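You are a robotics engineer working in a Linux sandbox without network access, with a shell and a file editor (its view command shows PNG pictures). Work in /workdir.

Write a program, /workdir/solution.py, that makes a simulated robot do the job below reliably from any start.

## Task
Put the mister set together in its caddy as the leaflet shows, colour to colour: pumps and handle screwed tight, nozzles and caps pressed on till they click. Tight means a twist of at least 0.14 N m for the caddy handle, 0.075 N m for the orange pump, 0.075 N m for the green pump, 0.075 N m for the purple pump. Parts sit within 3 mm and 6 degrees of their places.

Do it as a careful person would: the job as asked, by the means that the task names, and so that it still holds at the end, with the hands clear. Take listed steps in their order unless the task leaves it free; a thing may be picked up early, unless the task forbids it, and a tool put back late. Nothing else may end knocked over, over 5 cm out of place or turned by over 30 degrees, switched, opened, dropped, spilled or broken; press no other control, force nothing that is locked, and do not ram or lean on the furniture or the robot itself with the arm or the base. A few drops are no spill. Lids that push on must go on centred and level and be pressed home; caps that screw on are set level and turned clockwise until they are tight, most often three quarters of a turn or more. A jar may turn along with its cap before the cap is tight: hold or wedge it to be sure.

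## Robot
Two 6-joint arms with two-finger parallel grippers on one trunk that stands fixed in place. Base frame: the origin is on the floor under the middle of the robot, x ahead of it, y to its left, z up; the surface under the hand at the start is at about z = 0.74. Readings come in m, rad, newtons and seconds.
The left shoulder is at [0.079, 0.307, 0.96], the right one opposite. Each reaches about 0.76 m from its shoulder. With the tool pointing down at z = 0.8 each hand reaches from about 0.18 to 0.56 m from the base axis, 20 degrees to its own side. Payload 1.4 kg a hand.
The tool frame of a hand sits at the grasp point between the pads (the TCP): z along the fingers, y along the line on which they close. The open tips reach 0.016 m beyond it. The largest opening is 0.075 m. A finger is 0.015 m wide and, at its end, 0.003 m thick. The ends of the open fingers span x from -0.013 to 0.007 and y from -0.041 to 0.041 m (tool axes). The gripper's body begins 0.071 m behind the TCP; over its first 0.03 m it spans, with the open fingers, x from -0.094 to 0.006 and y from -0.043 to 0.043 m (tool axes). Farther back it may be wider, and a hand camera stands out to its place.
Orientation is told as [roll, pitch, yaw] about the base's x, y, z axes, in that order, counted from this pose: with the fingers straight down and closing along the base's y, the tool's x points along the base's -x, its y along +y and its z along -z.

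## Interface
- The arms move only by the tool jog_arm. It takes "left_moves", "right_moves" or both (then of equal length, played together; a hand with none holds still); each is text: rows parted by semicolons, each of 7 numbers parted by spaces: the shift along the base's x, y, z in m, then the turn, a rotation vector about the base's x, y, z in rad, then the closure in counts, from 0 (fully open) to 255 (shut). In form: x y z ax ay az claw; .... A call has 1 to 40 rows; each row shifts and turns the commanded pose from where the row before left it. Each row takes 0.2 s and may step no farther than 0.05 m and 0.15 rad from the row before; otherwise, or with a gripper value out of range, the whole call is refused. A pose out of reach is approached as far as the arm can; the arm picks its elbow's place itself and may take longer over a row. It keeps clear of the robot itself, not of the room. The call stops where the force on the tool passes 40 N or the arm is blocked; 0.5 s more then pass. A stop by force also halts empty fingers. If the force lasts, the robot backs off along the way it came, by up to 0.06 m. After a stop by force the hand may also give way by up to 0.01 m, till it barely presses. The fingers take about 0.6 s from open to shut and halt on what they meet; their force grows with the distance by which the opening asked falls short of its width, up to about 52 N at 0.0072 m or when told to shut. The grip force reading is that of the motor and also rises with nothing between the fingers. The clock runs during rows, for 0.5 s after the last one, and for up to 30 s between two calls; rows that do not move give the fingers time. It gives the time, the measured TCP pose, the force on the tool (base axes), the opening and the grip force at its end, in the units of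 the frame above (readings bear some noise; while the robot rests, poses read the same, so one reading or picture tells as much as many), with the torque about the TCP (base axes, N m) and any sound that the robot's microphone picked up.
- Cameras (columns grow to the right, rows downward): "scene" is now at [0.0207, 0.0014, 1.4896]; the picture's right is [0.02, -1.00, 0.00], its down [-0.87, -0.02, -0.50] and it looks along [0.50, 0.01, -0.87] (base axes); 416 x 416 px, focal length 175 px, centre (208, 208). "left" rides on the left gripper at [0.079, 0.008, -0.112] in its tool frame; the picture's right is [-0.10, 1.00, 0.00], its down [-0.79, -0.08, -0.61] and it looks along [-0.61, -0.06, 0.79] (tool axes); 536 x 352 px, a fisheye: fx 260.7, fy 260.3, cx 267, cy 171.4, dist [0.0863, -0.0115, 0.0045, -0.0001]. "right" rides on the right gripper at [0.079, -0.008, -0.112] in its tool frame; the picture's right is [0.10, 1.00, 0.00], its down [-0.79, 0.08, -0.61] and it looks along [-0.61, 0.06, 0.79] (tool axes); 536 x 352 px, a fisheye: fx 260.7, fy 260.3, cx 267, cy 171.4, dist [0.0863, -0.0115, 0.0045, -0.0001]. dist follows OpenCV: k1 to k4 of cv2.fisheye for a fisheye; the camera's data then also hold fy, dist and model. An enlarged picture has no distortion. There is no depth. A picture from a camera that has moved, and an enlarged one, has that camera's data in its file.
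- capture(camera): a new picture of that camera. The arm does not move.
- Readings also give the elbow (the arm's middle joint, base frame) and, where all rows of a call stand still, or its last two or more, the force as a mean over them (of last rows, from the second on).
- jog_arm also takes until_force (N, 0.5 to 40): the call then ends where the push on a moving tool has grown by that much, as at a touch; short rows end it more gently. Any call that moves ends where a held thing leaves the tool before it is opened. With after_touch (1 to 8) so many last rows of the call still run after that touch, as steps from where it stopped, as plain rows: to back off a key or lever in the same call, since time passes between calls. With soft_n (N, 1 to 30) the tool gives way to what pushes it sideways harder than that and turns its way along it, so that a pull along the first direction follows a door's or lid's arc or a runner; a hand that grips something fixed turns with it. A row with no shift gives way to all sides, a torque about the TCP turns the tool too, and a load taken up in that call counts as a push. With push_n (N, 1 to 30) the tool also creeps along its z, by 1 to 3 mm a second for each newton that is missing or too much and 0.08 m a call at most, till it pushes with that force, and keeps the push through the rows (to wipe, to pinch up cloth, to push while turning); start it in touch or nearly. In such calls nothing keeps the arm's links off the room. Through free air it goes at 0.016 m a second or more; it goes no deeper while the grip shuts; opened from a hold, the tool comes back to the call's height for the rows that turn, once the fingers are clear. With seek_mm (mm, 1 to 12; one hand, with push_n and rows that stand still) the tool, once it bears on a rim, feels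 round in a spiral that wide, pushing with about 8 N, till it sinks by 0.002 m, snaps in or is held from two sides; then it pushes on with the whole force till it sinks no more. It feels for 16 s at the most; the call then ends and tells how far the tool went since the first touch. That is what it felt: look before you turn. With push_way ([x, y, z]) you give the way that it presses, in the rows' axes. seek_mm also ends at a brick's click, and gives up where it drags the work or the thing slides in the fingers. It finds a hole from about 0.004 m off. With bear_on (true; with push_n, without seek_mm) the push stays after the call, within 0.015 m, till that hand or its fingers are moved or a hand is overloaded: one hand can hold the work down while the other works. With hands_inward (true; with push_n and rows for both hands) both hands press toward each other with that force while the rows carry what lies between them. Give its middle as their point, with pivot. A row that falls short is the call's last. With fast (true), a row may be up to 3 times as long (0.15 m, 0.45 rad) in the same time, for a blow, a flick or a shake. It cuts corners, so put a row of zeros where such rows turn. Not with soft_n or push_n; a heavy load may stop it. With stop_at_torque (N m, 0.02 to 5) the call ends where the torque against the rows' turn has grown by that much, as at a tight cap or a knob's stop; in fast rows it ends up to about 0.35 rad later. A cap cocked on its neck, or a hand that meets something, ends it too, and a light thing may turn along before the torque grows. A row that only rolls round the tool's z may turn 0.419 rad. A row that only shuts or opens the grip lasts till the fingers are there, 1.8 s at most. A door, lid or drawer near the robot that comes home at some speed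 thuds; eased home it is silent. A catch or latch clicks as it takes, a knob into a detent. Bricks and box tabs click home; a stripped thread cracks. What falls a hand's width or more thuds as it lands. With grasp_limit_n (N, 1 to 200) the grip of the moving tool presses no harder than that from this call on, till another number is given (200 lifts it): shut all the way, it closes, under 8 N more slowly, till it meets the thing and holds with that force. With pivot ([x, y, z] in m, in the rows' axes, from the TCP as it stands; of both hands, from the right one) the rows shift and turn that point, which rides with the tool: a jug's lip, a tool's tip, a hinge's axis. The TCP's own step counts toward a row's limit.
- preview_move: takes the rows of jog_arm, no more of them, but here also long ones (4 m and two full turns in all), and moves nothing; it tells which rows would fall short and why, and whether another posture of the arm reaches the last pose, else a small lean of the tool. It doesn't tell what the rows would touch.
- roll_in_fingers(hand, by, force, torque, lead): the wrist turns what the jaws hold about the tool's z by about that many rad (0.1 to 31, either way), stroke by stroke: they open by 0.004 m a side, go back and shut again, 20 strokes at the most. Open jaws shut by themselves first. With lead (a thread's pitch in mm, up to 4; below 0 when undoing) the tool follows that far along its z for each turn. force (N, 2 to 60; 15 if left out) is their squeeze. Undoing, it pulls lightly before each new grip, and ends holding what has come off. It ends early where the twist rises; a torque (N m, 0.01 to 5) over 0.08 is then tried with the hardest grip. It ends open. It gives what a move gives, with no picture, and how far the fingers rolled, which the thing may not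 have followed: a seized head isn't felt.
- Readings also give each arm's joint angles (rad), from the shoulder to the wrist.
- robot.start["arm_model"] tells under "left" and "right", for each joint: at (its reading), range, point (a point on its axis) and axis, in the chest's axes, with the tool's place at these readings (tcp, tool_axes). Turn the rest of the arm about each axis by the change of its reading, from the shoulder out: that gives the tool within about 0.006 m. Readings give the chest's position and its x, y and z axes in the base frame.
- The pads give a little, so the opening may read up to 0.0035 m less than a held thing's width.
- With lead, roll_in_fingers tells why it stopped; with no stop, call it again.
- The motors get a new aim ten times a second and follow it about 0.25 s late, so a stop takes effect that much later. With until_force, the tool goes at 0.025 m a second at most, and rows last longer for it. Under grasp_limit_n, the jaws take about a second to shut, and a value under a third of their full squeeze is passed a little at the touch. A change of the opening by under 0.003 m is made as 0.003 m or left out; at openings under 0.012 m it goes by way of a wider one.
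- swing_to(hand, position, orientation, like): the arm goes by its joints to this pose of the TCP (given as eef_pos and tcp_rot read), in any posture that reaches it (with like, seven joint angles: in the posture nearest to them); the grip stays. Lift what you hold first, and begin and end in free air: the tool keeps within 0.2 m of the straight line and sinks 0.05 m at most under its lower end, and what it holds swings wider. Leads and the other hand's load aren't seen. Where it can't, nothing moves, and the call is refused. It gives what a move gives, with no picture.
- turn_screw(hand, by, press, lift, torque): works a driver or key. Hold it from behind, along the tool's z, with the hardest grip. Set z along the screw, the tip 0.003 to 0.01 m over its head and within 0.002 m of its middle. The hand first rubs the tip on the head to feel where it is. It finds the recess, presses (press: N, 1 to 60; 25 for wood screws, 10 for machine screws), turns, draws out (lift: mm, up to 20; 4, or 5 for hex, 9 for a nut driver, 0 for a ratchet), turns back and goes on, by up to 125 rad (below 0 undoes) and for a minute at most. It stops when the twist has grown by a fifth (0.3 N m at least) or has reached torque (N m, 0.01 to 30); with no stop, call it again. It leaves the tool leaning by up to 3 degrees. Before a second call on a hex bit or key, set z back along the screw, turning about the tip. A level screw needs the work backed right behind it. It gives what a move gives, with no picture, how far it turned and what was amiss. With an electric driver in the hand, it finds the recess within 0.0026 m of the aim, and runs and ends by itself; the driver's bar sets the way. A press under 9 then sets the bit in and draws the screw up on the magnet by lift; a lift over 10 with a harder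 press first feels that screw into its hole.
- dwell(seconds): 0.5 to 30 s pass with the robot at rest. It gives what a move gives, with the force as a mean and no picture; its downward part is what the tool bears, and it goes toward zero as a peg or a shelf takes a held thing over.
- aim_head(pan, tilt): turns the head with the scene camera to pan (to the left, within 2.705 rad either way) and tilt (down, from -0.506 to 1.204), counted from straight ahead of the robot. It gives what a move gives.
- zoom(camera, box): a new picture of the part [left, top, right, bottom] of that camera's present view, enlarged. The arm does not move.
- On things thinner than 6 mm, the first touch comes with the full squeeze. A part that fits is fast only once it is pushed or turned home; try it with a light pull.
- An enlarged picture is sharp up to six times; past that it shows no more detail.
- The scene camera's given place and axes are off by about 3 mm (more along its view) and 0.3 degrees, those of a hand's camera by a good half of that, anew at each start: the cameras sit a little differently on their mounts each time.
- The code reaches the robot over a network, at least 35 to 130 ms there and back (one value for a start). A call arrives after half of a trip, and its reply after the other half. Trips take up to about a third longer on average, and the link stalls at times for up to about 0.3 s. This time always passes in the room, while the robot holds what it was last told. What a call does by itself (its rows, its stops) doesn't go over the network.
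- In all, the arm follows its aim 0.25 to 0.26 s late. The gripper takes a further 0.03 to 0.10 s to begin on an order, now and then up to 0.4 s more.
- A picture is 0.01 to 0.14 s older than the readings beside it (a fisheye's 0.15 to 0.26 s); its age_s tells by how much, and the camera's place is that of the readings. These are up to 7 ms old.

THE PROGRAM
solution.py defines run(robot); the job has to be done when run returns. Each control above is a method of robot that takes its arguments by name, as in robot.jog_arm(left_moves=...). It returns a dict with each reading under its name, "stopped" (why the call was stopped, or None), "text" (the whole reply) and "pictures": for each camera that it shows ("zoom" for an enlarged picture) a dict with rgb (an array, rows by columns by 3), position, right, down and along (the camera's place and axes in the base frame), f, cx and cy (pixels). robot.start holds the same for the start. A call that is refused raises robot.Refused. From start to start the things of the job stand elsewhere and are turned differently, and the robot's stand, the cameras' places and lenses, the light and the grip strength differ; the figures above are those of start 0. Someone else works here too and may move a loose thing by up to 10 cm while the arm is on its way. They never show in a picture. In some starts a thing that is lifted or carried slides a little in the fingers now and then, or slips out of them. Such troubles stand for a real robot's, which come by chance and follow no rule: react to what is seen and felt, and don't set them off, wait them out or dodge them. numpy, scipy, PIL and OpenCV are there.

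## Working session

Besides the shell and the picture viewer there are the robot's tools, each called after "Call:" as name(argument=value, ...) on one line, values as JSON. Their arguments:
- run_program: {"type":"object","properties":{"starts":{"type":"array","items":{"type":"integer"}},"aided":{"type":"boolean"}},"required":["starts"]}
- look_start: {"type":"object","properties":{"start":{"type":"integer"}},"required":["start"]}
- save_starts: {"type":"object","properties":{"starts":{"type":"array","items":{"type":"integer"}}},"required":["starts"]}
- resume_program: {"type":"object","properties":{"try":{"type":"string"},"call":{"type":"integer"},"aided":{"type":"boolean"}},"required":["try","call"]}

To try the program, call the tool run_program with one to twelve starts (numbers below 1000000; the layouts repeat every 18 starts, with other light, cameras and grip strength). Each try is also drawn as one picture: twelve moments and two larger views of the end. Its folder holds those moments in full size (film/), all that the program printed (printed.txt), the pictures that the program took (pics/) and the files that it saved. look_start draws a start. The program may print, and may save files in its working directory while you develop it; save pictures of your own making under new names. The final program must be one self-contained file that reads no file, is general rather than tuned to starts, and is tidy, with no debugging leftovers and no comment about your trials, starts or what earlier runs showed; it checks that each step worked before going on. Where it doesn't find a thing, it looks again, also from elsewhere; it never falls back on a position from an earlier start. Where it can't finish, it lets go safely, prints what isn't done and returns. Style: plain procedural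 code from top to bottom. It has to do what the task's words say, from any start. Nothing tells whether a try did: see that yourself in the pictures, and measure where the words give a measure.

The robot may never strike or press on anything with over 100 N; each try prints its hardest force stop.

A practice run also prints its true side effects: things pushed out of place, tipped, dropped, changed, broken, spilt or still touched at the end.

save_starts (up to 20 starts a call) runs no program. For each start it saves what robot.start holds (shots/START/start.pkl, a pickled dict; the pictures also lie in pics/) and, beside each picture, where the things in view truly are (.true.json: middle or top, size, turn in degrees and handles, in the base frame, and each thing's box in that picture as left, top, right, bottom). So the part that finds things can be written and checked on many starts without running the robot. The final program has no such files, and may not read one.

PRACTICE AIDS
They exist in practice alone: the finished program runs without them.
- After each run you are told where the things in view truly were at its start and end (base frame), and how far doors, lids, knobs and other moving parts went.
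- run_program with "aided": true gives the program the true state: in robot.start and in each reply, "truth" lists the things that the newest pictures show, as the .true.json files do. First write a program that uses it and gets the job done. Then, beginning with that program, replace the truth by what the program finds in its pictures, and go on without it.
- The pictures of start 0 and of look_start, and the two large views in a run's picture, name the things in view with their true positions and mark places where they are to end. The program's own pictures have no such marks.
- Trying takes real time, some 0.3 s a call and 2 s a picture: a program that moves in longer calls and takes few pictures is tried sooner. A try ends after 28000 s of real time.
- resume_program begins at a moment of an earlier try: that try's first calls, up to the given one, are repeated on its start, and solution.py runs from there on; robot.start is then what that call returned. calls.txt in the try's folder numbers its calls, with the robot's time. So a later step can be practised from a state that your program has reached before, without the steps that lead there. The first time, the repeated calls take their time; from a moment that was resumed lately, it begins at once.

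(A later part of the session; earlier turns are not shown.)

```bash
cd /workdir && cat src/p3_shapes.py src/p4_vision.py src/p5_calibration.py
```

```text
# ---------------------------------------------------------------- shapes

# Round parts, in mm: the profile as (height, radius), the rims that show as lines, the heights of the coloured
# stretch, and the tilts (degrees) at which the part can rest on the table, the usual one first.
SHAPES = {
    'bottle': dict(profile=[(0, 16.3), (1.7, 17.8), (63.5, 17.8), (68.4, 16.2), (72, 12), (72, 8.6), (81, 8.6), (83.7, 7.6)],
                   rims=[(83.7, 6.5)], coloured=(2, 68), tilts=(0, 90)),
    'cap': dict(profile=[(0, 13.45), (25.35, 13.45), (27.85, 12.55)], rims=[(0, 10.5)], coloured=(0, 28), tilts=(0, 90, 180)),
    'nozzle': dict(profile=[(0, 6.93), (12.85, 6.93), (13.45, 6.75)], rims=[], coloured=(0, 14), tilts=(0, 90, 180)),
    'pump': dict(profile=[(1, 1.5), (35.6, 1.5), (42.8, 3.9), (56, 3.9), (56, 13.45), (69.4, 13.45), (71, 13),
                          (71, 10.2), (78.4, 10.2), (78.4, 1.75), (86.9, 1.75)], rims=[], coloured=(56, 71), tilts=(90,)),
    'funnel': dict(profile=[(0, 3), (2, 4), (10.3, 4), (30.9, 18), (41, 18)], rims=[(41, 17)], coloured=(20, 41), tilts=(64, 180)),
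    'handle': dict(profile=[(0, 13), (1, 13), (7.9, 8.55), (13, 8.55), (13, 3.95), (116.9, 3.95), (116.9, 8.6), (122.5, 14),
                            (139.3, 14), (141.5, 12.8)], rims=[], coloured=(120, 141), tilts=(0, 89.5, 180)),
}
for _shape in SHAPES.values():
    _shape.update(profile=np.array(_shape['profile']) * MM, rims=np.array(_shape['rims']).reshape(-1, 2) * MM,
                  coloured=np.array(_shape['coloured']) * MM, tilts=np.radians(_shape['tilts']))
    _shape['height'], _shape['radius'] = _shape['profile'].max(0)

# Other things are sets of boxes, each with its middle and its half size.
BLOCKS = {kind: np.array(boxes).reshape(-1, 2, 3) * MM for kind, boxes in {
    'caddy': [(0, 0, 13, 76, 76, 13), (0, 0, 33, 3, 3, 7.5)],
    'rack': [(0, 0, 4, 40, 115, 4), (0, 0, 66, 23, 115, 4), (0, -109.5, 35, 23, 5.5, 27), (0, 109.5, 35, 23, 5.5, 27)],
    'leaflet': [(40, 0, 152, 40, 210, 152)]}.items()}
CADDY_HALF, CADDY_TOP = 76 * MM, 26 * MM
SOCKETS = {'orange': (39 * MM, 39 * MM), 'green': (39 * MM, -39 * MM), 'purple': (-39 * MM, -39 * MM)}
FUNNEL_HOLE = (-39 * MM, 39 * MM)
RING_RADIUS, RING_TOP, HOLE_RADIUS = 25.4 * MM, CADDY_TOP + 0.6 * MM, 4.9 * MM
DISC_RADIUS, DISC_TOP = 14 * MM, CADDY_TOP + 2.4 * MM
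RACK_HOLES, FUNNEL_IN_RACK = np.array([-78, -26, 26, 78]) * MM, 53 * MM
LEAFLET_LEAN = 0.5
LEAFLET_COLUMNS, LEAFLET_ROWS = np.array([-201, -67, 67, 201]) * MM, np.array([0, 96, 185, 273]) * MM
CORNERS = np.array(list(itertools.product((-1, 1), repeat=3)))

FINGER_TIP = 16 * MM
# A finger's section at heights above the grasp point: its back and front along the tool's x, and its thickness.
FINGER = np.array([(-16, -12, 4, 3), (0, -26, 5, 5), (12, -38, 5, 7), (48, -85, 6, 20), (66, -90, 6, 26)]) * MM


def new_thing(kind, pose, colour=None, boxes=None):
    """A loose thing, with the middle and the radius of a ball that holds it."""
    boxes = BLOCKS.get(kind, boxes)
    if boxes is None:
        middle, extent = UP * SHAPES[kind]['height'] / 2, np.hypot(SHAPES[kind]['height'] / 2, SHAPES[kind]['radius'])
    else:
        low, high = (boxes[:, 0] - boxes[:, 1]).min(0), (boxes[:, 0] + boxes[:, 1]).max(0)
        middle, extent = (low + high) / 2, length(high - low) / 2
    return dict(kind=kind, pose=pose, colour=colour, boxes=boxes, middle=middle, extent=extent, state='loose')


def middle_of(thing):
    return apply(thing['pose'], thing['middle'])


def others_than(*names):
    return [thing for name, thing in things.items() if name not in names]


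def distance_to(thing, points):
    """Roughly the distance from points to a thing; below zero inside it."""
    local = apply(inverse(thing['pose']), points)
    if thing['boxes'] is not None:
        out = np.abs(local[..., None, :] - thing['boxes'][:, 0]) - thing['boxes'][:, 1]
        return (length(np.maximum(out, 0)) + np.minimum(out.max(-1), 0)).min(-1)
    profile = SHAPES[thing['kind']]['profile']
    z, r = local[..., 2], length(local[..., :2])
    best = np.full(z.shape, np.inf)
    for (z0, r0), (z1, r1) in zip(profile, profile[1:]):
        if z1 > z0:
            across, along = r - np.interp(z, [z0, z1], [r0, r1]), np.maximum(z0 - z, z - z1)
            best = np.minimum(best, np.where(along > 0, np.hypot(np.maximum(across, 0), along), across))
    return best


def behind_fingers(hand, eye, points):
    """Which points the hand's fingers hide, or nearly hide, from its camera."""
    to_tool = inverse(tool_now(hand))
    eye, points = apply(to_tool, eye), apply(to_tool, points)
    heights = np.arange(-FINGER_TIP - MM, 66 * MM, 1.5 * MM)
    share = (-heights - eye[2]) / np.maximum(points[:, 2:] - eye[2], 1e-6)
    x, y = (eye[i] + share * (points[:, i:i + 1] - eye[i]) for i in (0, 1))
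    back, front, thick = (np.interp(heights, FINGER[:, 0], FINGER[:, i]) for i in (1, 2, 3))
    out = np.abs(y) - arms[hand]['width'] / 2
    return ((share < 1) & (x > back - MM) & (x < front + MM) & (out > -0.8 * MM) & (out < thick + 2 * MM)).any(1)


def ring(centre, radius, spacing):
    """Points on a level circle, and its tangents."""
    angle = np.linspace(0, 2 * np.pi, max(12, int(2 * np.pi * radius / spacing)), endpoint=False)
    out = np.c_[np.cos(angle), np.sin(angle), 0 * angle]
    return centre + radius * out, np.cross(UP, out)


def stroke(a, b, spacing):
    """Points on a straight stretch, and its tangents."""
    count = max(1, int(length(b - a) / spacing))
    return a + (np.arange(count)[:, None] + 0.5) / count * (b - a), np.tile(unit(b - a), (count, 1))


def block_lines(kind, spacing):
    """The lines by which a block is known."""
    if kind == 'leaflet':
        lines = [stroke(np.array([0, y, 0.01]), np.array([0, y, LEAFLET_ROWS[-1]]), 3 * spacing) for y in LEAFLET_COLUMNS]
        return lines + [stroke(np.array([0, -0.2, z]), np.array([0, 0.2, z]), 3 * spacing) for z in LEAFLET_ROWS]
    if kind == 'rack':
        edges = [(a, b) for a, b in itertools.combinations(CORNERS, 2) if (a != b).sum() == 1 and max(a[2], b[2]) > 0]
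        lines = [stroke(middle + a * half, middle + b * half, 2 * spacing) for middle, half in BLOCKS[kind][:2] for a, b in edges]
        return lines + [ring([0, y, 70 * MM], 5 * MM, spacing) for y in RACK_HOLES]
    side = np.array([[CADDY_HALF, -0.8 * CADDY_HALF, CADDY_TOP], [CADDY_HALF, 0.8 * CADDY_HALF, CADDY_TOP]])
    lines = [stroke(*apply(turn(UP * quarter * np.pi / 2), side), 2 * spacing) for quarter in range(4)]
    lines += [ring([*place, RING_TOP], RING_RADIUS, spacing) for place in SOCKETS.values()]
    return lines + [ring([*FUNNEL_HOLE, CADDY_TOP], HOLE_RADIUS, spacing), ring(UP * DISC_TOP, DISC_RADIUS, spacing)]


def outline(kind, eye, spacing):
    """Points and tangents of the lines that a thing shows to an eye, all in the thing's own frame."""
    if kind in BLOCKS:
        return [np.vstack(column) for column in zip(*block_lines(kind, spacing))]
    profile = SHAPES[kind]['profile']
    lines = [ring(UP * z, r, spacing) for z, r in SHAPES[kind]['rims']]
    closed = np.vstack([[0, 0], profile, [profile[-1, 0], 0]])
    for before, (z, r), after in zip(closed, closed[1:], closed[2:]):
        points, tangents = ring(UP * z, r, spacing)
        sight = eye - points
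        facing = [(sight * (np.cross(tangents, UP) * dz - UP * dr)).sum(1) > 0 for dz, dr in ((z, r) - before, after - (z, r))]
        keep = facing[0] != facing[1]
        lines.append((points[keep], tangents[keep]))
    for (z0, r0), (z1, r1) in zip(profile, profile[1:]):
        if z1 - z0 > 1.5 * MM:
            cosine = (r0 + (r1 - r0) / (z1 - z0) * (eye[2] - z0)) / max(length(eye[:2]), 1e-6)
            for side in (-1, 1) if abs(cosine) < 1 else ():
                out = level(heading(eye) + side * np.arccos(cosine))
                lines.append(stroke(out * r0 + UP * z0, out * r1 + UP * z1, spacing))
    return [np.vstack(column) for column in zip(*lines)]


# ---------------------------------------------------------------- pictures and fitting shapes to them

SIGHT_STEPS = np.r_[np.arange(1.2, 30, 1.2), np.arange(30, 180, 3.0), np.arange(180, 400, 10.0)] * MM


def camera_pose(picture):
    pose = shift(picture['position'])
    pose[:3, :3] = Rotation.from_matrix(np.array([picture['right'], picture['down'], picture['along']]).T).as_matrix()
    return pose


def camera_now(camera):
    if camera == 'scene':
        return world['scene fix'] @ camera_pose(world['lens']['scene'])
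    return tool_now(camera) @ arms[camera]['mount'] @ nudge(arms[camera]['errors'][18:24])


def project(view, points):
    local = apply(view['to camera'], points)
    return local[..., :2] / np.maximum(local[..., 2:], 1e-3) * view['f'] + view['centre']


def rays(view, pixels):
    pixels = (np.asarray(pixels, float) - view['centre']) / view['f']
    return np.concatenate([pixels, np.ones_like(pixels[..., :1])], -1) @ view['to camera'][:3, :3]


def on_level(view, pixels, height):
    """Where the rays through pixels meet a level plane."""
    ray = rays(view, pixels)
    return view['eye'] + ray * ((height - view['eye'][2]) / np.minimum(ray[..., 2:], -1e-3))


def in_picture(view, pixels, border=3):
    return (pixels > border).all(-1) & (pixels < np.array(view['rgb'].shape[1::-1]) - 1 - border).all(-1)


def with_shades(view):
    """Add a smoothed picture, and its logarithmic hue and brightness, whose steps count alike in light and shade."""
    view['smooth'] = cv2.GaussianBlur(view['rgb'].astype(np.float32), (0, 0), 0.9)
    shades = np.log(view['smooth'] + 12)
    grey = shades.mean(2, keepdims=True)
    view['shades'], view['blurred'] = np.dstack([2.5 * (shades - grey), grey]), {}
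    return view


def look(camera, point, radius):
    """An enlarged picture of the ball of this radius round a point."""
    lens = world['lens'][camera]
    local = apply(inverse(camera_now(camera)), point)
    off_axis = angle_between(local, UP)
    if camera == 'scene':
        bend, half = np.tan(min(off_axis, 1.2)), radius / max(local[2], 0.1) * lens['f']
    else:
        bend = off_axis * (1 + sum(k * off_axis ** (2 * i + 2) for i, k in enumerate(lens['dist'])))
        half = np.arctan(radius / length(local)) * lens['f']
    size = np.array(lens['rgb'].shape[1::-1])
    half = np.clip(half, 30, size[1] / 2)
    middle = np.clip(unit(local[:2]) * bend * lens['f'] + [lens['cx'], lens['cy']], half, size - half)
    box = [int(v) for v in np.r_[middle - half, middle + half]]
    picture = world['robot'].zoom(camera=camera, box=box)['pictures']['zoom']
    pose = camera_now(camera)
    return with_shades({'camera': camera, 'rgb': picture['rgb'], 'f': picture['f'], 'eye': pose[:3, 3],
                        'centre': np.array([picture['cx'], picture['cy']]) - 0.5, 'to camera': inverse(pose)})


def hidden(view, points, solids, margin):
    """Which points lie behind one of the solids or behind the camera's own fingers."""
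    ways = unit(view['eye'] - points)
    out = np.zeros(len(points), bool)
    for solid in solids:
        near = ~out & (length(np.cross(middle_of(solid) - points, ways)) < solid['extent'] + margin)
        if near.any():
            out[near] = (distance_to(solid, points[near, None] + ways[near, None] * SIGHT_STEPS[:, None]) < margin).any(1)
    if view['camera'] != 'scene':
        out |= behind_fingers(view['camera'], view['eye'], points)
    return out


def visible_lines(view, pieces, pose, others):
    """The lines that a rigid group of pieces (kind, pose in the group) shows at a pose, in the group's frame."""
    spacing = 6 * length(pose[:3, 3] - view['eye']) / view['f']
    points, tangents = [], []
    for kind, inner in pieces:
        local, tangent = outline(kind, apply(inverse(pose @ inner), view['eye']), spacing)
        points.append(apply(inner, local))
        tangents.append(tangent @ inner[:3, :3].T)
    points, tangents = np.vstack(points), np.vstack(tangents)
    placed = apply(pose, points)
    keep = in_picture(view, project(view, placed))
    own = [new_thing(kind, pose @ inner) for kind, inner in pieces]
    keep[keep] = ~hidden(view, placed[keep], own, -0.15 * MM)
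    keep[keep] = ~hidden(view, placed[keep], others, max(1.0 * MM, spacing / 3))
    return points[keep], tangents[keep]


def pixels_and_normals(view, pose, points, tangents):
    pixels = project(view, apply(pose, points))
    along = unit(project(view, apply(pose, points + 1e-4 * tangents)) - pixels)
    return pixels, np.c_[along[:, 1], -along[:, 0]]


def sample(image, pixels):
    pixels = pixels.astype(np.float32)
    return cv2.remap(image, pixels[..., 0], pixels[..., 1], cv2.INTER_LINEAR, borderMode=cv2.BORDER_REPLICATE)


def find_edges(view, pixels, normals, reach):
    """For each pixel, how far along its normal the clearest edge lies, and whether there is one."""
    offsets = np.arange(-reach - 1.5, reach + 1.6, 0.5)
    colours = sample(view['smooth'], pixels[:, None] + offsets[:, None] * normals[:, None])
    steps = (colours[:, 4:] - colours[:, :-4]) / (colours.mean(1, keepdims=True) + 12)
    grey = steps.mean(2, keepdims=True)
    change = np.hypot(2.5 * length(steps - grey), grey[..., 0])
    before, middle, after, offsets = change[:, :-2], change[:, 1:-1], change[:, 2:], offsets[3:-3]
    peaks = middle * (middle >= before) * (middle >= after)
    pick = np.arange(len(pixels)), np.argmax(peaks * np.exp(-0.5 * (offsets / reach) ** 2), 1)
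    bend = np.minimum(before[pick] - 2 * middle[pick] + after[pick], -1e-9)
    return offsets[pick[1]] + 0.25 * np.clip((before[pick] - after[pick]) / bend, -1, 1), peaks[pick] > 0.05


def best_slide(view, pixels, normals, reach):
    """The shift in the picture, within reach, that lays lines on the most edges."""
    step = max(1, round(reach / 12))
    if step not in view['blurred']:
        view['blurred'][step] = cv2.GaussianBlur(view['shades'], (0, 0), step)
    shades = view['blurred'][step]
    slides = np.array([s for s in itertools.product(np.arange(-reach, reach + step, step), repeat=2) if np.hypot(*s) <= reach])
    thin = max(1, len(pixels) // 80)
    spots, across = pixels[::thin] + slides[:, None], normals[::thin] * 1.5 * step
    change = length(sample(shades, spots + across) - sample(shades, spots - across))
    score = np.tanh(change / 0.3).mean(1) * (1 - 0.15 * (length(slides) / reach) ** 2)
    return slides[np.argmax(score)]


def fit(view, pieces, pose, frame, spread, reach, others=(), blur=0.25 * MM):
    """Fit a group of pieces to a picture's edges, starting within reach of a pose.

    The group may shift along and turn about the axes of frame, by about spread. It may also seem larger or smaller
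    than it is, by about blur. Gives the pose, the share of its lines that lie on edges, and the covariance of the six
    changes.
    """
    spread = np.asarray(spread, float)
    to_frame = inverse(frame) @ pose
    points, tangents = visible_lines(view, pieces, pose, others)
    if len(points) < 15:
        return pose, 0.0, np.diag(spread ** 2)
    scale = view['f'] / length(pose[:3, 3] - view['eye'])
    slide = best_slide(view, *pixels_and_normals(view, pose, points, tangents), max(3.0, reach * scale))
    change = np.zeros(7)
    for search in (None, 12, 9, 7, 5, 4, 3, 2.5, 2.5):
        now = frame @ nudge(change[:6] * spread) @ to_frame
        if search in (12, 7, 3):
            points, tangents = visible_lines(view, pieces, now, others)
            if len(points) < 15:
                return pose, 0.0, np.diag(spread ** 2)
        pixels, normals = pixels_and_normals(view, now, points, tangents)
        swell = ((pixels - pixels.mean(0)) * normals).sum(1)
        swell *= blur * scale * (pieces[0][0] in SHAPES) / (np.sqrt(np.mean(swell ** 2)) + 1)
        pixels = pixels + change[6] * swell[:, None] * normals
        found, good = (normals @ slide, np.ones(len(points), bool)) if search is None else find_edges(view, pixels, normals, search)
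        edges = pixels + found[:, None] * normals
        for _ in range(3):
            trials = [frame @ nudge((change[:6] + 1e-3 * e) * spread) @ to_frame for e in np.vstack([np.zeros(6), np.eye(6)])]
            gaps = np.array([((project(view, apply(trial, points)) - edges) * normals).sum(1) + change[6] * swell for trial in trials])
            slope = np.c_[(gaps[1:] - gaps[0]).T / 1e-3, swell * (abs(change[6]) < 2.5)]
            weight = good / (1 + (gaps[0] / (0.35 * (search or 100))) ** 2) * min(1.0, 60 / len(points))
            information = slope.T @ (slope * weight[:, None]) + np.eye(7)
            change = change - np.linalg.solve(information, slope.T @ (weight * gaps[0]) + change * ([1] * 6 + [abs(change[6]) < 2.5]))
            change[6] = np.clip(change[6], -2.5, 2.5)
    share = float(np.mean(good & (np.abs(gaps[0]) < 1.5)))
    return frame @ nudge(change[:6] * spread) @ to_frame, share, inverse(information)[:6, :6] * np.outer(spread, spread)


def fit_widely(view, pieces, pose, frame, spread, reach, others=(), starts=14):
    """Fit from starts that are scattered about a pose, till one fit is plainly right."""
    best = fit(view, pieces, pose, frame, spread, reach, others)
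    for six in np.random.default_rng(0).uniform(-1.2, 1.2, (starts - 1, 6)) * spread:
        if best[1] > 0.87:
            break
        other = fit(view, pieces, frame @ nudge(six) @ inverse(frame) @ pose, frame, spread, reach, others)
        best = other if other[1] > best[1] + 0.06 else best
    return best


# ---------------------------------------------------------------- calibration on the caddy

# Usual size and spread of an arm's errors, in mm and mrad.
USUAL_ERRORS, ERROR_SPREAD = np.array([
    [(0, 12), (0, 10), (0, 10), (0, 30), (0, 30), (0, 40)],                 # offset of each joint
    [(0, 0.01), (0.5, 0.3), (0.3, 0.3), (7, 3), (11, 5), (0, 0.01)],        # sag for each N m
    [(2.5, 0.3), (0.2, 0.2), (0, 0.2), (0.2, 0.2), (0.7, 0.3), (0.9, 0.3)],  # play
    [(0, 1.6), (0, 1.6), (0, 1.8), (0, 2.5), (0, 2.5), (0, 2.5)],           # the camera's mount
    [(0, 5), (0, 4), (0, 2), (0, 4), (-14, 5), (0, 0.01)],                  # the arm's base
]).reshape(-1, 2).T / 1000
VIEW_SCATTER = np.diag(np.r_[np.full(3, 0.25 * MM), np.full(3, 0.0012)] ** 2)


def start_up(robot):
    start = robot.start
    for store in (world, arms, things):
        store.clear()
    world.update({'robot': robot, 'lens': dict(start['pictures']), 'scene fix': np.eye(4), 'table': 0.74, 'upset': False,
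                  'facing': turn(UP * heading(start['pictures']['scene']['along']))})
    for hand in HANDS:
        arms[hand] = build_arm(start, hand)
        arms[hand].update(errors=USUAL_ERRORS.copy(), slack=np.zeros(6), band=FRICTION_BAND.copy(), bias=np.zeros(6),
                          claw=0, load=None, mount=inverse(read_pose(start, hand)) @ camera_pose(start['pictures'][hand]))
    take_reading(start)
    for arm in arms.values():
        arm['aim'], arm['command'] = arm['q'].copy(), chain(arm, arm['q'])[0]


def standing_at(place, height):
    return shift([place[0], place[1], height]) @ turn(UP * place[2])


def set_caddy(pose):
    """Put the caddy, and all that has been set into it, at a pose."""
    motion = pose @ inverse(things['caddy']['pose'])
    for name, thing in things.items():
        if name == 'caddy' or thing['state'] in ('started', 'set'):
            thing['pose'] = motion @ thing['pose']


def note_sighting(hand, view, pose, covariance):
    """Keep the caddy's pose as a hand's camera saw it; the covariance is about the middle of its top."""
    arm = arms[hand]
    world['sightings'].append(dict(hand=hand, q=arm['q'], slack=arm['slack'], seen=view['to camera'] @ pose @ shift(UP * CADDY_TOP),
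                                   weight=np.linalg.cholesky(inverse(covariance + VIEW_SCATTER)).T))


def calibrate():
    """Find both arms' errors, the table's height and the caddy's place that best explain all sightings."""
    caddy, count = things['caddy']['pose'], len(USUAL_ERRORS)
    groups = []
    for k, hand in enumerate(HANDS):
        own = [s for s in world['sightings'] if s['hand'] == hand]
        if own:
            groups.append((k, arms[hand], {key: np.array([s[key] for s in own]) for key in own[0]}))

    def unpack(x):
        place = np.r_[caddy[:2, 3], heading(caddy[:, 0])] + x[-3:] * [0.02, 0.02, 0.2]
        return USUAL_ERRORS + x[:-4].reshape(2, count) * ERROR_SPREAD, standing_at(place, 0.74 + x[-4] * 3 * MM)

    def misfit(x):
        errors, pose = unpack(x)
        out = [x]
        for k, arm, seen in groups:
            tools = tool_at(HANDS[k], seen['q'], seen['slack'], errors[k])
            gap = six_of(inverse(pose @ shift(UP * CADDY_TOP)) @ tools @ arm['mount'] @ nudge(errors[k, 18:24]) @ seen['seen'])
            gap = np.einsum('nij,nj->ni', seen['weight'], gap)
            out.append((gap / (1 + (length(gap)[:, None] / 6) ** 2) ** 0.25).ravel())
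        return np.concatenate(out)

    guess = np.ravel([(arms[hand]['errors'] - USUAL_ERRORS) / ERROR_SPREAD for hand in HANDS])
    errors, pose = unpack(least_squares(misfit, np.r_[guess, (caddy[2, 3] - 0.74) / (3 * MM), 0, 0, 0], max_nfev=15, ftol=1e-4).x)
    for hand, own in zip(HANDS, errors):
        arms[hand]['errors'] = own
    world['table'] = pose[2, 3]
    set_caddy(pose)


def fit_caddy(view, reach):
    pose = things['caddy']['pose']
    return fit_widely(view, [('caddy', np.eye(4))], pose, pose @ shift(UP * CADDY_TOP), [0.02] * 3 + [0.06] * 3, reach,
                      others_than('caddy'), 30)
```

```bash
cd /workdir && cat src/p6_planning.py; cat tmp/a18.py; cat tools/lib.py; cat src/devhook.py; cat tools/build.py
```

```text
# ---------------------------------------------------------------- keeping clear of things

# The robot's plate, its arms' bases and its camera pole, as rounded boxes: low corner, high corner, rounding.
ROBOT_BODY = [((-0.2, -0.43, 0.79), (0.16, 0.43, 0.851), 0.01), ((0, 0, 0), (0, 0, 1.5), 0.04),
              ((0.06, 0.3, 0.8), (0.074, 0.3, 0.96), 0.056), ((0.06, -0.3, 0.8), (0.074, -0.3, 0.96), 0.056)]


def hand_balls(width):
    """The gripper and its camera as balls (x, y, z, radius) in the tool's frame."""
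    balls = []
    for height in np.array([-14.5, -10, -5, 1, 8, 16, 25, 35, 46, 57]) * MM:
        back, front, thick = (np.interp(height, FINGER[:, 0], FINGER[:, i]) for i in (1, 2, 3))
        for x in np.linspace(back + thick / 2, front - thick / 2, int((front - back) / max(thick, 5 * MM)) + 2):
            balls += [(x, side * (width + thick) / 2, -height, thick / 2) for side in (-1, 1)]
    balls += [(x, y, -0.079, 0.015) for x in np.linspace(-0.082, -0.006, 5) for y in np.linspace(-0.032, 0.032, 4)]
    balls += [(-0.045, 0, -height, 0.032) for height in (0.11, 0.135, 0.16, 0.185)]
    balls += [(x, 0.1 * x * side, -0.124, 0.007) for x in np.linspace(0, 0.065, 6) for side in (-1, 1)]
    balls += [(0.085, side * 0.008, -0.122, 0.017) for side in (-1, 1)]
    balls = np.array(balls)
    balls[:, 3] += 0.03 * (FINGER_TIP - balls[:, 2])
    return balls


def load_balls(kind, hold):
    """A held part as small balls in the tool's frame."""
    profile = SHAPES[kind]['profile']
    marks = np.vstack([np.linspace(a, b, int(length(b - a) / 0.008) + 2) for a, b in zip(profile, profile[1:])])
    points = np.vstack([ring(UP * z, r, 1.0)[0][::1 if r > 0.005 else 3] for z, r in marks])
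    return np.c_[apply(hold, points), np.zeros(len(points))]


def clearance(hand, q, balls, skip=(), floor=0.0):
    """For each set of motor angles, the least gap from the arm and the balls to the things and to a floor at the table."""
    arm = arms[hand]
    q = np.atleast_2d(q)
    tools, (_, joints, axes) = tool_at(hand, q), chain(arm, q)
    outward = unit(joints[:, 4] - joints[:, 5] - ((joints[:, 4] - joints[:, 5]) * axes[:, 5]).sum(1)[:, None] * axes[:, 5])
    links = [joints[:, 4] + 0.028 * outward] + [joints[:, 3] + s * (joints[:, 2] - joints[:, 3]) for s in (0, 0.2, 0.4)]
    centres = np.concatenate([balls[:, :3] @ tools[:, :3, :3].transpose(0, 2, 1) + tools[:, None, :3, 3], np.stack(links, 1)], 1)
    radii = np.broadcast_to(np.r_[balls[:, 3], np.full(len(links), 0.042)], centres.shape[:2])
    gaps = np.minimum(centres[..., 2] - radii - world['table'] - floor, 0.06)
    for low, high, radius in ROBOT_BODY:
        outside = length(np.maximum(np.maximum(low - centres, centres - high), 0)) - radius - radii
        gaps = np.minimum(gaps, 3 * outside)
    for name, thing in things.items():
        if name not in skip and name != arm['load']:
            near = length(centres - middle_of(thing)) - radii < thing['extent'] + 0.06
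            gaps[near] = np.minimum(gaps[near], distance_to(thing, centres[near]) - radii[near])
    return gaps.min(1)


def balls_now(hand):
    arm = arms[hand]
    balls = hand_balls(arm['width'])
    return np.vstack([balls, load_balls(things[arm['load']]['kind'], arm['hold'])]) if arm['load'] else balls


def raised(hand, q, angle):
    """The angles with the shoulder drawn back, which lifts the hand anywhere in the arm's reach."""
    limits = arms[hand]['range']
    return np.clip(q + angle * np.array([0, -1, 0, 1, 0, 0]), np.minimum(limits[:, 0] + 0.05, q), np.maximum(limits[:, 1] - 0.05, q))


def travel(hand, goal, margin=0.025, pace=1.0):
    """Go to motor angles by the lowest of some arched ways that stays high and keeps a margin from everything."""
    start, balls = arms[hand]['q'], balls_now(hand)
    ends = clearance(hand, [start, goal], balls)
    cruise = world['table'] + (0.095 if 'handle' in things else 0.16)
    best = (-np.inf, -np.inf, None)
    for lifts in sorted(itertools.product((0, 0.08, 0.18, 0.3, 0.45, 0.65), repeat=2), key=sum):
        corners = [start, raised(hand, start, lifts[0]), raised(hand, goal, lifts[1]), goal]
        path = np.vstack([np.linspace(a, b, int(np.abs(b - a).max() / 0.05) + 2) for a, b in zip(corners, corners[1:])])
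        tools = tool_at(hand, path)
        gone, to_go = (length(tools[:, :3, 3] - tools[end, :3, 3]) for end in (0, -1))
        lowest = (tools[:, 2, :3] @ balls[:, :3].T).min(1) + tools[:, 2, 3]
        height = (lowest - np.minimum(cruise, np.minimum(lowest[0] + 0.4 * gone, lowest[-1] + 0.4 * to_go))).min()
        spare = (clearance(hand, path, balls) - np.minimum(margin, np.minimum(ends[0] + 0.15 * gone, ends[1] + 0.15 * to_go))).min()
        best = max(best, (min(spare, -0.002), min(height, -0.008), corners[1:]), key=lambda way: way[:2])
        if best[:2] == (-0.002, -0.008):
            break
    if best[0] < -0.6 * margin:
        raise Trouble('no clear way for the %s arm' % hand)
    return follow(hand, best[2], pace)


def park(hand):
    """Fold an arm out to its side, clear of the other arm and of the scene camera's view."""
    aside = heading(world['facing'][:, 0]) * (1 if hand == 'left' else -1)
    parked = np.array([-1.4 - max(aside, 0), 0.0, 1.6, 1.42, np.pi / 2, 0.0])
    if np.abs(parked - arms[hand]['q']).max() > 0.1:
        travel(hand, parked, 0.04)


def take_turn(hand):
    park(HANDS[1 - HANDS.index(hand)])


def viewpoint(hand, point, yaw, tilt, distance, lean=0.0):
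    """The tool pose whose camera sees a point at a distance, just clear of the fingertips."""
    pose = turn(level(yaw) * lean) @ tool_pose([0, 0, 0], yaw, tilt)
    camera = pose @ arms[hand]['mount']
    return shift(point - apply(camera, unit(np.array([0, -0.33, 1])) * distance)) @ pose


def azimuth_from(hand, point):
    return heading(point - arms[hand]['point'][0])


def viewpoints(hand, point, distances, margin):
    """Motor angles from which a hand's camera sees a point, and where the camera then is."""
    poses = np.array([viewpoint(hand, point, azimuth_from(hand, point) + yaw, tilt, distance, lean) for yaw, tilt, distance, lean in
                      itertools.product(np.linspace(-1.5, 1.5, 7), (-0.25, 0, 0.25, 0.5), distances, (-0.4, 0, 0.4))])
    options, room = motor_angles(hand, poses)
    usable = (room > 0.1) & (clearance(hand, options, hand_balls(FULL_OPENING)) > margin)
    return options[usable], (poses[usable] @ arms[hand]['mount'])[:, :3, 3]


def look_from(hand, q, point, radius):
    take_turn(hand)
    open_to(hand, FULL_OPENING)
    travel(hand, q, 0.04)
    rest(hand)
    return look(hand, point, radius)


def sight_caddy(hand, count):
    """Look at the caddy from postures that differ as much as they can, and calibrate on what is seen."""
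    top = apply(things['caddy']['pose'], UP * CADDY_TOP)
    options, eyes = viewpoints(hand, top, (0.24, 0.3), 0.045)
    taken, reach, good = [np.zeros(6)], 0.035, 0
    while good < count and len(taken) <= min(len(options), good + 4):
        novelty = length((options[:, None] - np.array(taken)) * [1, 1, 1, 1, 1.5, 0.5]).min(1)
        taken.append(options[np.argmax(novelty * unit(eyes - top)[:, 2] ** (100 * reach))])
        view = look_from(hand, taken[-1], top, 0.11 + reach)
        pose, share, covariance = fit_caddy(view, reach)
        if share > 0.7:
            note_sighting(hand, view, pose, covariance)
            calibrate()
            good, reach = good + 1, max(reach * 0.6, 0.008)
    if good < min(count - 2, len(options)):
        raise Trouble('the %s camera does not find the caddy' % hand)


import sys; sys.path.insert(0,'/workdir/tools')
from lib import *
def true_tool(a,q,sl,e):
    R,P,A=chain(a,q); tcp=R[:,:3,3]
    J=np.concatenate([np.cross(A,tcp[:,None]-P),A],-1).transpose(0,2,1)
    tw=np.c_[e[24:27]+np.cross(e[27:30],tcp-a['point'][0]),np.tile(e[27:30],(len(q),1))]
    dq=np.linalg.solve(J,tw[...,None])[...,0]
    return chain(a,q+joint_error(a,q,sl,e)+dq*np.minimum(1,.148/np.abs(dq).max(1))[:,None])[0]
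G=np.array(list(itertools.product((.25,.32,.39,.46),(-.25,-.12,0,.12),(.78,.9,1.02))))
E=[]
for r,h in ((44,'left'),(44,'right'),(42,'left'),(42,'right'),(43,'left')):
    d=load_cp('040_start%d/cp_end.pkl'%r); S0=world['sightings']
    tr={44:(.525,.025),42:(.497,-.07),43:(.538,.056)}[r]
    a=arms[h]; S=[s for s in S0 if s['hand']==h]
    q=np.array([s['q'] for s in S]); sl=np.array([s['slack'] for s in S]); seen=np.array([s['seen'] for s in S]); W=np.array([s['weight'] for s in S])
    yaw={44:np.radians(90),42:np.radians(93),43:np.radians(190)}[r]
    def model(x):
        e=USUAL_ERRORS+x[:30]*ERROR_SPREAD*np.r_[np.ones(24),np.full(6,4)]; e[29]=x[29]*.02
        C=standing_at([tr[0],tr[1],yaw+.005*x[30]],.74)
        return e,six_of(inverse(C@shift(UP*CADDY_TOP))@true_tool(a,q,sl,e)@a['mount']@nudge(e[18:24])@seen)
    x0=np.zeros(31); x0[24]=.5*(h=='left' and r!=42); e=model(least_squares(lambda x: np.r_[x,np.einsum('nij,nj->ni',W,model(x)[1]).ravel()],x0,max_nfev=40).x)[0]
    sg=1 if h=='left' else -1
    P=np.array([tool_pose([x,sg*(.3+y),z],0) for x,y,z in G]); qq=link_angles(a,P)[0]
    err=(true_tool(a,qq,0,e)-P)[:,:3,3]*[1,sg,1]; E.append(err)
    print(r,h,'start',(true_tool(a,a['at'][None],0,e)[0]-a['tool'])[:3,3]*1000,'mean',err.mean(0)*1000,(e[:6]*1000).round(0),(e[24:]*1000).round(0))
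E=np.sqrt((np.array(E)**2).mean(0))*1000
for k in np.argsort(length(E))[:8]: print(G[k],E[k])
"""offline access to the program's functions:  from lib import *"""
import glob, pickle, sys, json
exec(compile(''.join(open(f).read() for f in sorted(glob.glob('/workdir/src/p[0-9]*.py'))), 'prog', 'exec'))
np.set_printoptions(linewidth=200, suppress=True, precision=2)
def load_view(path):
    d = pickle.load(open(path if path.startswith('/') else '/workdir/runs/' + path, 'rb'))
    arms.clear(); arms.update(d['arms']); things.clear(); things.update(d['things']); world['table'] = d['table']; world.update(d.get('world', {}))
    return with_shades(d['view'])
def say(*a): VERB and print(*a)
VERB=[]
def load_cp(path):
    d = pickle.load(open('/workdir/runs/' + path, 'rb'))
    for store, key in ((world, 'world'), (arms, 'arms'), (things, 'things')): store.clear(); store.update(d[key])
    return d
def top_view(title='', S=700, extra=()):
    im = np.full((int(.75*S), int(1.0*S), 3), 255, np.uint8)
    px = lambda p: np.c_[(.5 - p[:, 1]) * S, (.9 - p[:, 0]) * S].astype(np.int32)
    col = dict(orange=(0,120,255), green=(0,160,0), purple=(160,0,140), steel=(120,120,120), brown=(20,50,90))
    for n, t in things.items():
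        if t['boxes'] is not None:
            for m, h in t['boxes']: cv2.polylines(im, [cv2.convexHull(px(apply(t['pose'], m + CORNERS * h)))], True, (0, 0, 255) if 'clutter' in n else (60, 120, 160), 1)
        else:
            pr = SHAPES[t['kind']]['profile']
            for (z0, r0), (z1, r1) in zip(pr, pr[1:]):
                cv2.fillConvexPoly(im, cv2.convexHull(px(apply(t['pose'], np.vstack([ring(UP*z0, r0, 1)[0], ring(UP*z1, r1, 1)[0]])))), col[t['colour']])
    for h in HANDS:
        c = px(arms[h]['point'][:1])[0]
        for r in (.46, .6, .7): cv2.circle(im, tuple(int(v) for v in c), int(r * S), (200, 200, 200), 1)
    cv2.putText(im, title, (5, 18), 0, .6, (0, 0, 0), 1)
    return im

# ================= dev hooks (never in the final file)
import pickle as _pickle, time as _time, os as _os, traceback as _tb
np.set_printoptions(linewidth=200, suppress=True, precision=2)
_DEV = dict(calls=0, views=0, fits=0, log=open('dev.txt', 'w', buffering=1), reuse=None)
def say(*a):
    print('[%d %.0fs]' % (_DEV['calls'], world.get('reading', {}).get('t', 0)), *a, file=_DEV['log'])
class _Counting:
    def __init__(s, robot): s.r = robot; s.start = robot.start; s.Refused = robot.Refused
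    def __getattr__(s, name):
        def call(**k):
            _DEV['calls'] += 1
            r = getattr(s.r, name)(**k)
            extra = [l for l in r.get('text', '').split('\n') if l and not l.startswith(('left_', 'right_', 'chest', 'head', 't:', 'taken', 'truth', 'stops so far')) and 'joints allow' not in l and 'times; it has' not in l]
            if extra: say('  ROBOT', name, extra)
            if 'truth' in r: _DEV.setdefault('truth', {}).update({t['name']: t for t in r['truth']})
            return r
        return call
_look0, _fit0, _overview0, _find_part0, _find_block0 = look, fit, overview, find_part, find_block
def _keep(view):
    _DEV['views'] += 1; view['n'] = _DEV['views']
    _os.makedirs('v', exist_ok=True)
    _pickle.dump(dict(view={k: v for k, v in view.items() if k not in ('shades', 'smooth', 'blurred', 'tints', 'draw')}, arms=arms, things=things, table=world['table'],
                      world={k: v for k, v in world.items() if k not in ('robot', 'lens', 'reading', 'sightings', 'ways')}), open('v/%03d.pkl' % view['n'], 'wb'))
    cv2.imwrite('v/%03d.jpg' % view['n'], view['rgb'][..., ::-1])
    return view
def look(camera, point, radius): return _keep(_look0(camera, point, radius))
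def overview(): return _keep(_overview0())
def _draw(view, pieces, pose, share, others):
    im = view.setdefault('draw', np.clip(view['rgb'][..., ::-1] * 1.15, 0, 255).astype(np.uint8))
    P, T = visible_lines(view, pieces, pose, others)
    if len(P):
        for u in project(view, apply(pose, P)): cv2.circle(im, (int(round(u[0])), int(round(u[1]))), 1, (0, 255, 255) if share > .6 else (0, 0, 255), -1)
    cv2.imwrite('v/%03d.jpg' % view['n'], im)
    return len(P)
def fit(view, pieces, pose, frame, spread, reach, others=()):
    out = _fit0(view, pieces, pose, frame, spread, reach, others)
    if not _DEV.get('quiet'):
        n = _draw(view, pieces, out[0], out[1], others)
        d = six_of(inverse(frame) @ out[0] @ inverse(pose) @ frame)
        say('  fit v%d' % view['n'], view['camera'][0], '+'.join(p[0] for p in pieces), '%.2f n%d' % (out[1], n), (d[:3] * 1000).round(1), np.degrees(d[3:]).round(1))
    return out
def find_part(view, name, poses):
    _DEV['quiet'] = True; out = _find_part0(view, name, poses); _DEV['quiet'] = False
    if out[0] > .55: _draw(view, [(PARTS[name][0], np.eye(4))], out[1], out[0], others_than(name))
    if out[0] > .3: say('   try v%d' % view['n'], name, '%.2f' % out[0])
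    return out
def find_block(view, kind, spots, yaws):
    _DEV['quiet'] = True; out = _find_block0(view, kind, spots, yaws); _DEV['quiet'] = False
    return out
def checkpoint(name):
    _pickle.dump(dict(world={k: v for k, v in world.items() if k != 'robot'}, arms=arms, things=things, calls=_DEV['calls'], views=_DEV['views'], truth=_DEV.get('truth', {})), open('cp_%s.pkl' % name, 'wb'))
    say('CHECKPOINT', name, 'call', _DEV['calls'])
def restore(robot, path):
    d = _pickle.load(open('/workdir/runs/' + path, 'rb'))
    for store, key in ((world, 'world'), (arms, 'arms'), (things, 'things')): store.clear(); store.update(d[key])
    world['robot'] = robot; _DEV['calls'] = d['calls']; _DEV['views'] = d['views']; _DEV['truth'] = d['truth']
def run(robot):
    t0 = _time.process_time()
    try:
        experiment(_Counting(robot))
    except Exception:
        say(_tb.format_exc()); print(_tb.format_exc()[-600:])
    say('END cpu %.0f' % (_time.process_time() - t0))
    checkpoint('end')
import sys, glob
src = ''.join(open(f).read() for f in sorted(glob.glob('/workdir/src/p[0-9]*.py')))
if len(sys.argv) > 1:
    src += ('_final_run = run\n' if '\ndef run(' in src else '') + open('/workdir/src/devhook.py').read() + '\n' + ''.join(open(f).read() for f in sys.argv[1:])
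src = src.rstrip() + '\n'
import re, collections
dup = [n for n, c in collections.Counter(re.findall(r'^def (\w+)', src, re.M)).items() if c > 1 and n not in ('look', 'fit', 'run', 'overview', 'find_part', 'find_block', 'put_in', 'recover', 'get_ready')]
if dup: print('DUPLICATE', dup)
compile(src, 'solution.py', 'exec')
open('/workdir/solution.py', 'w').write(src)
```

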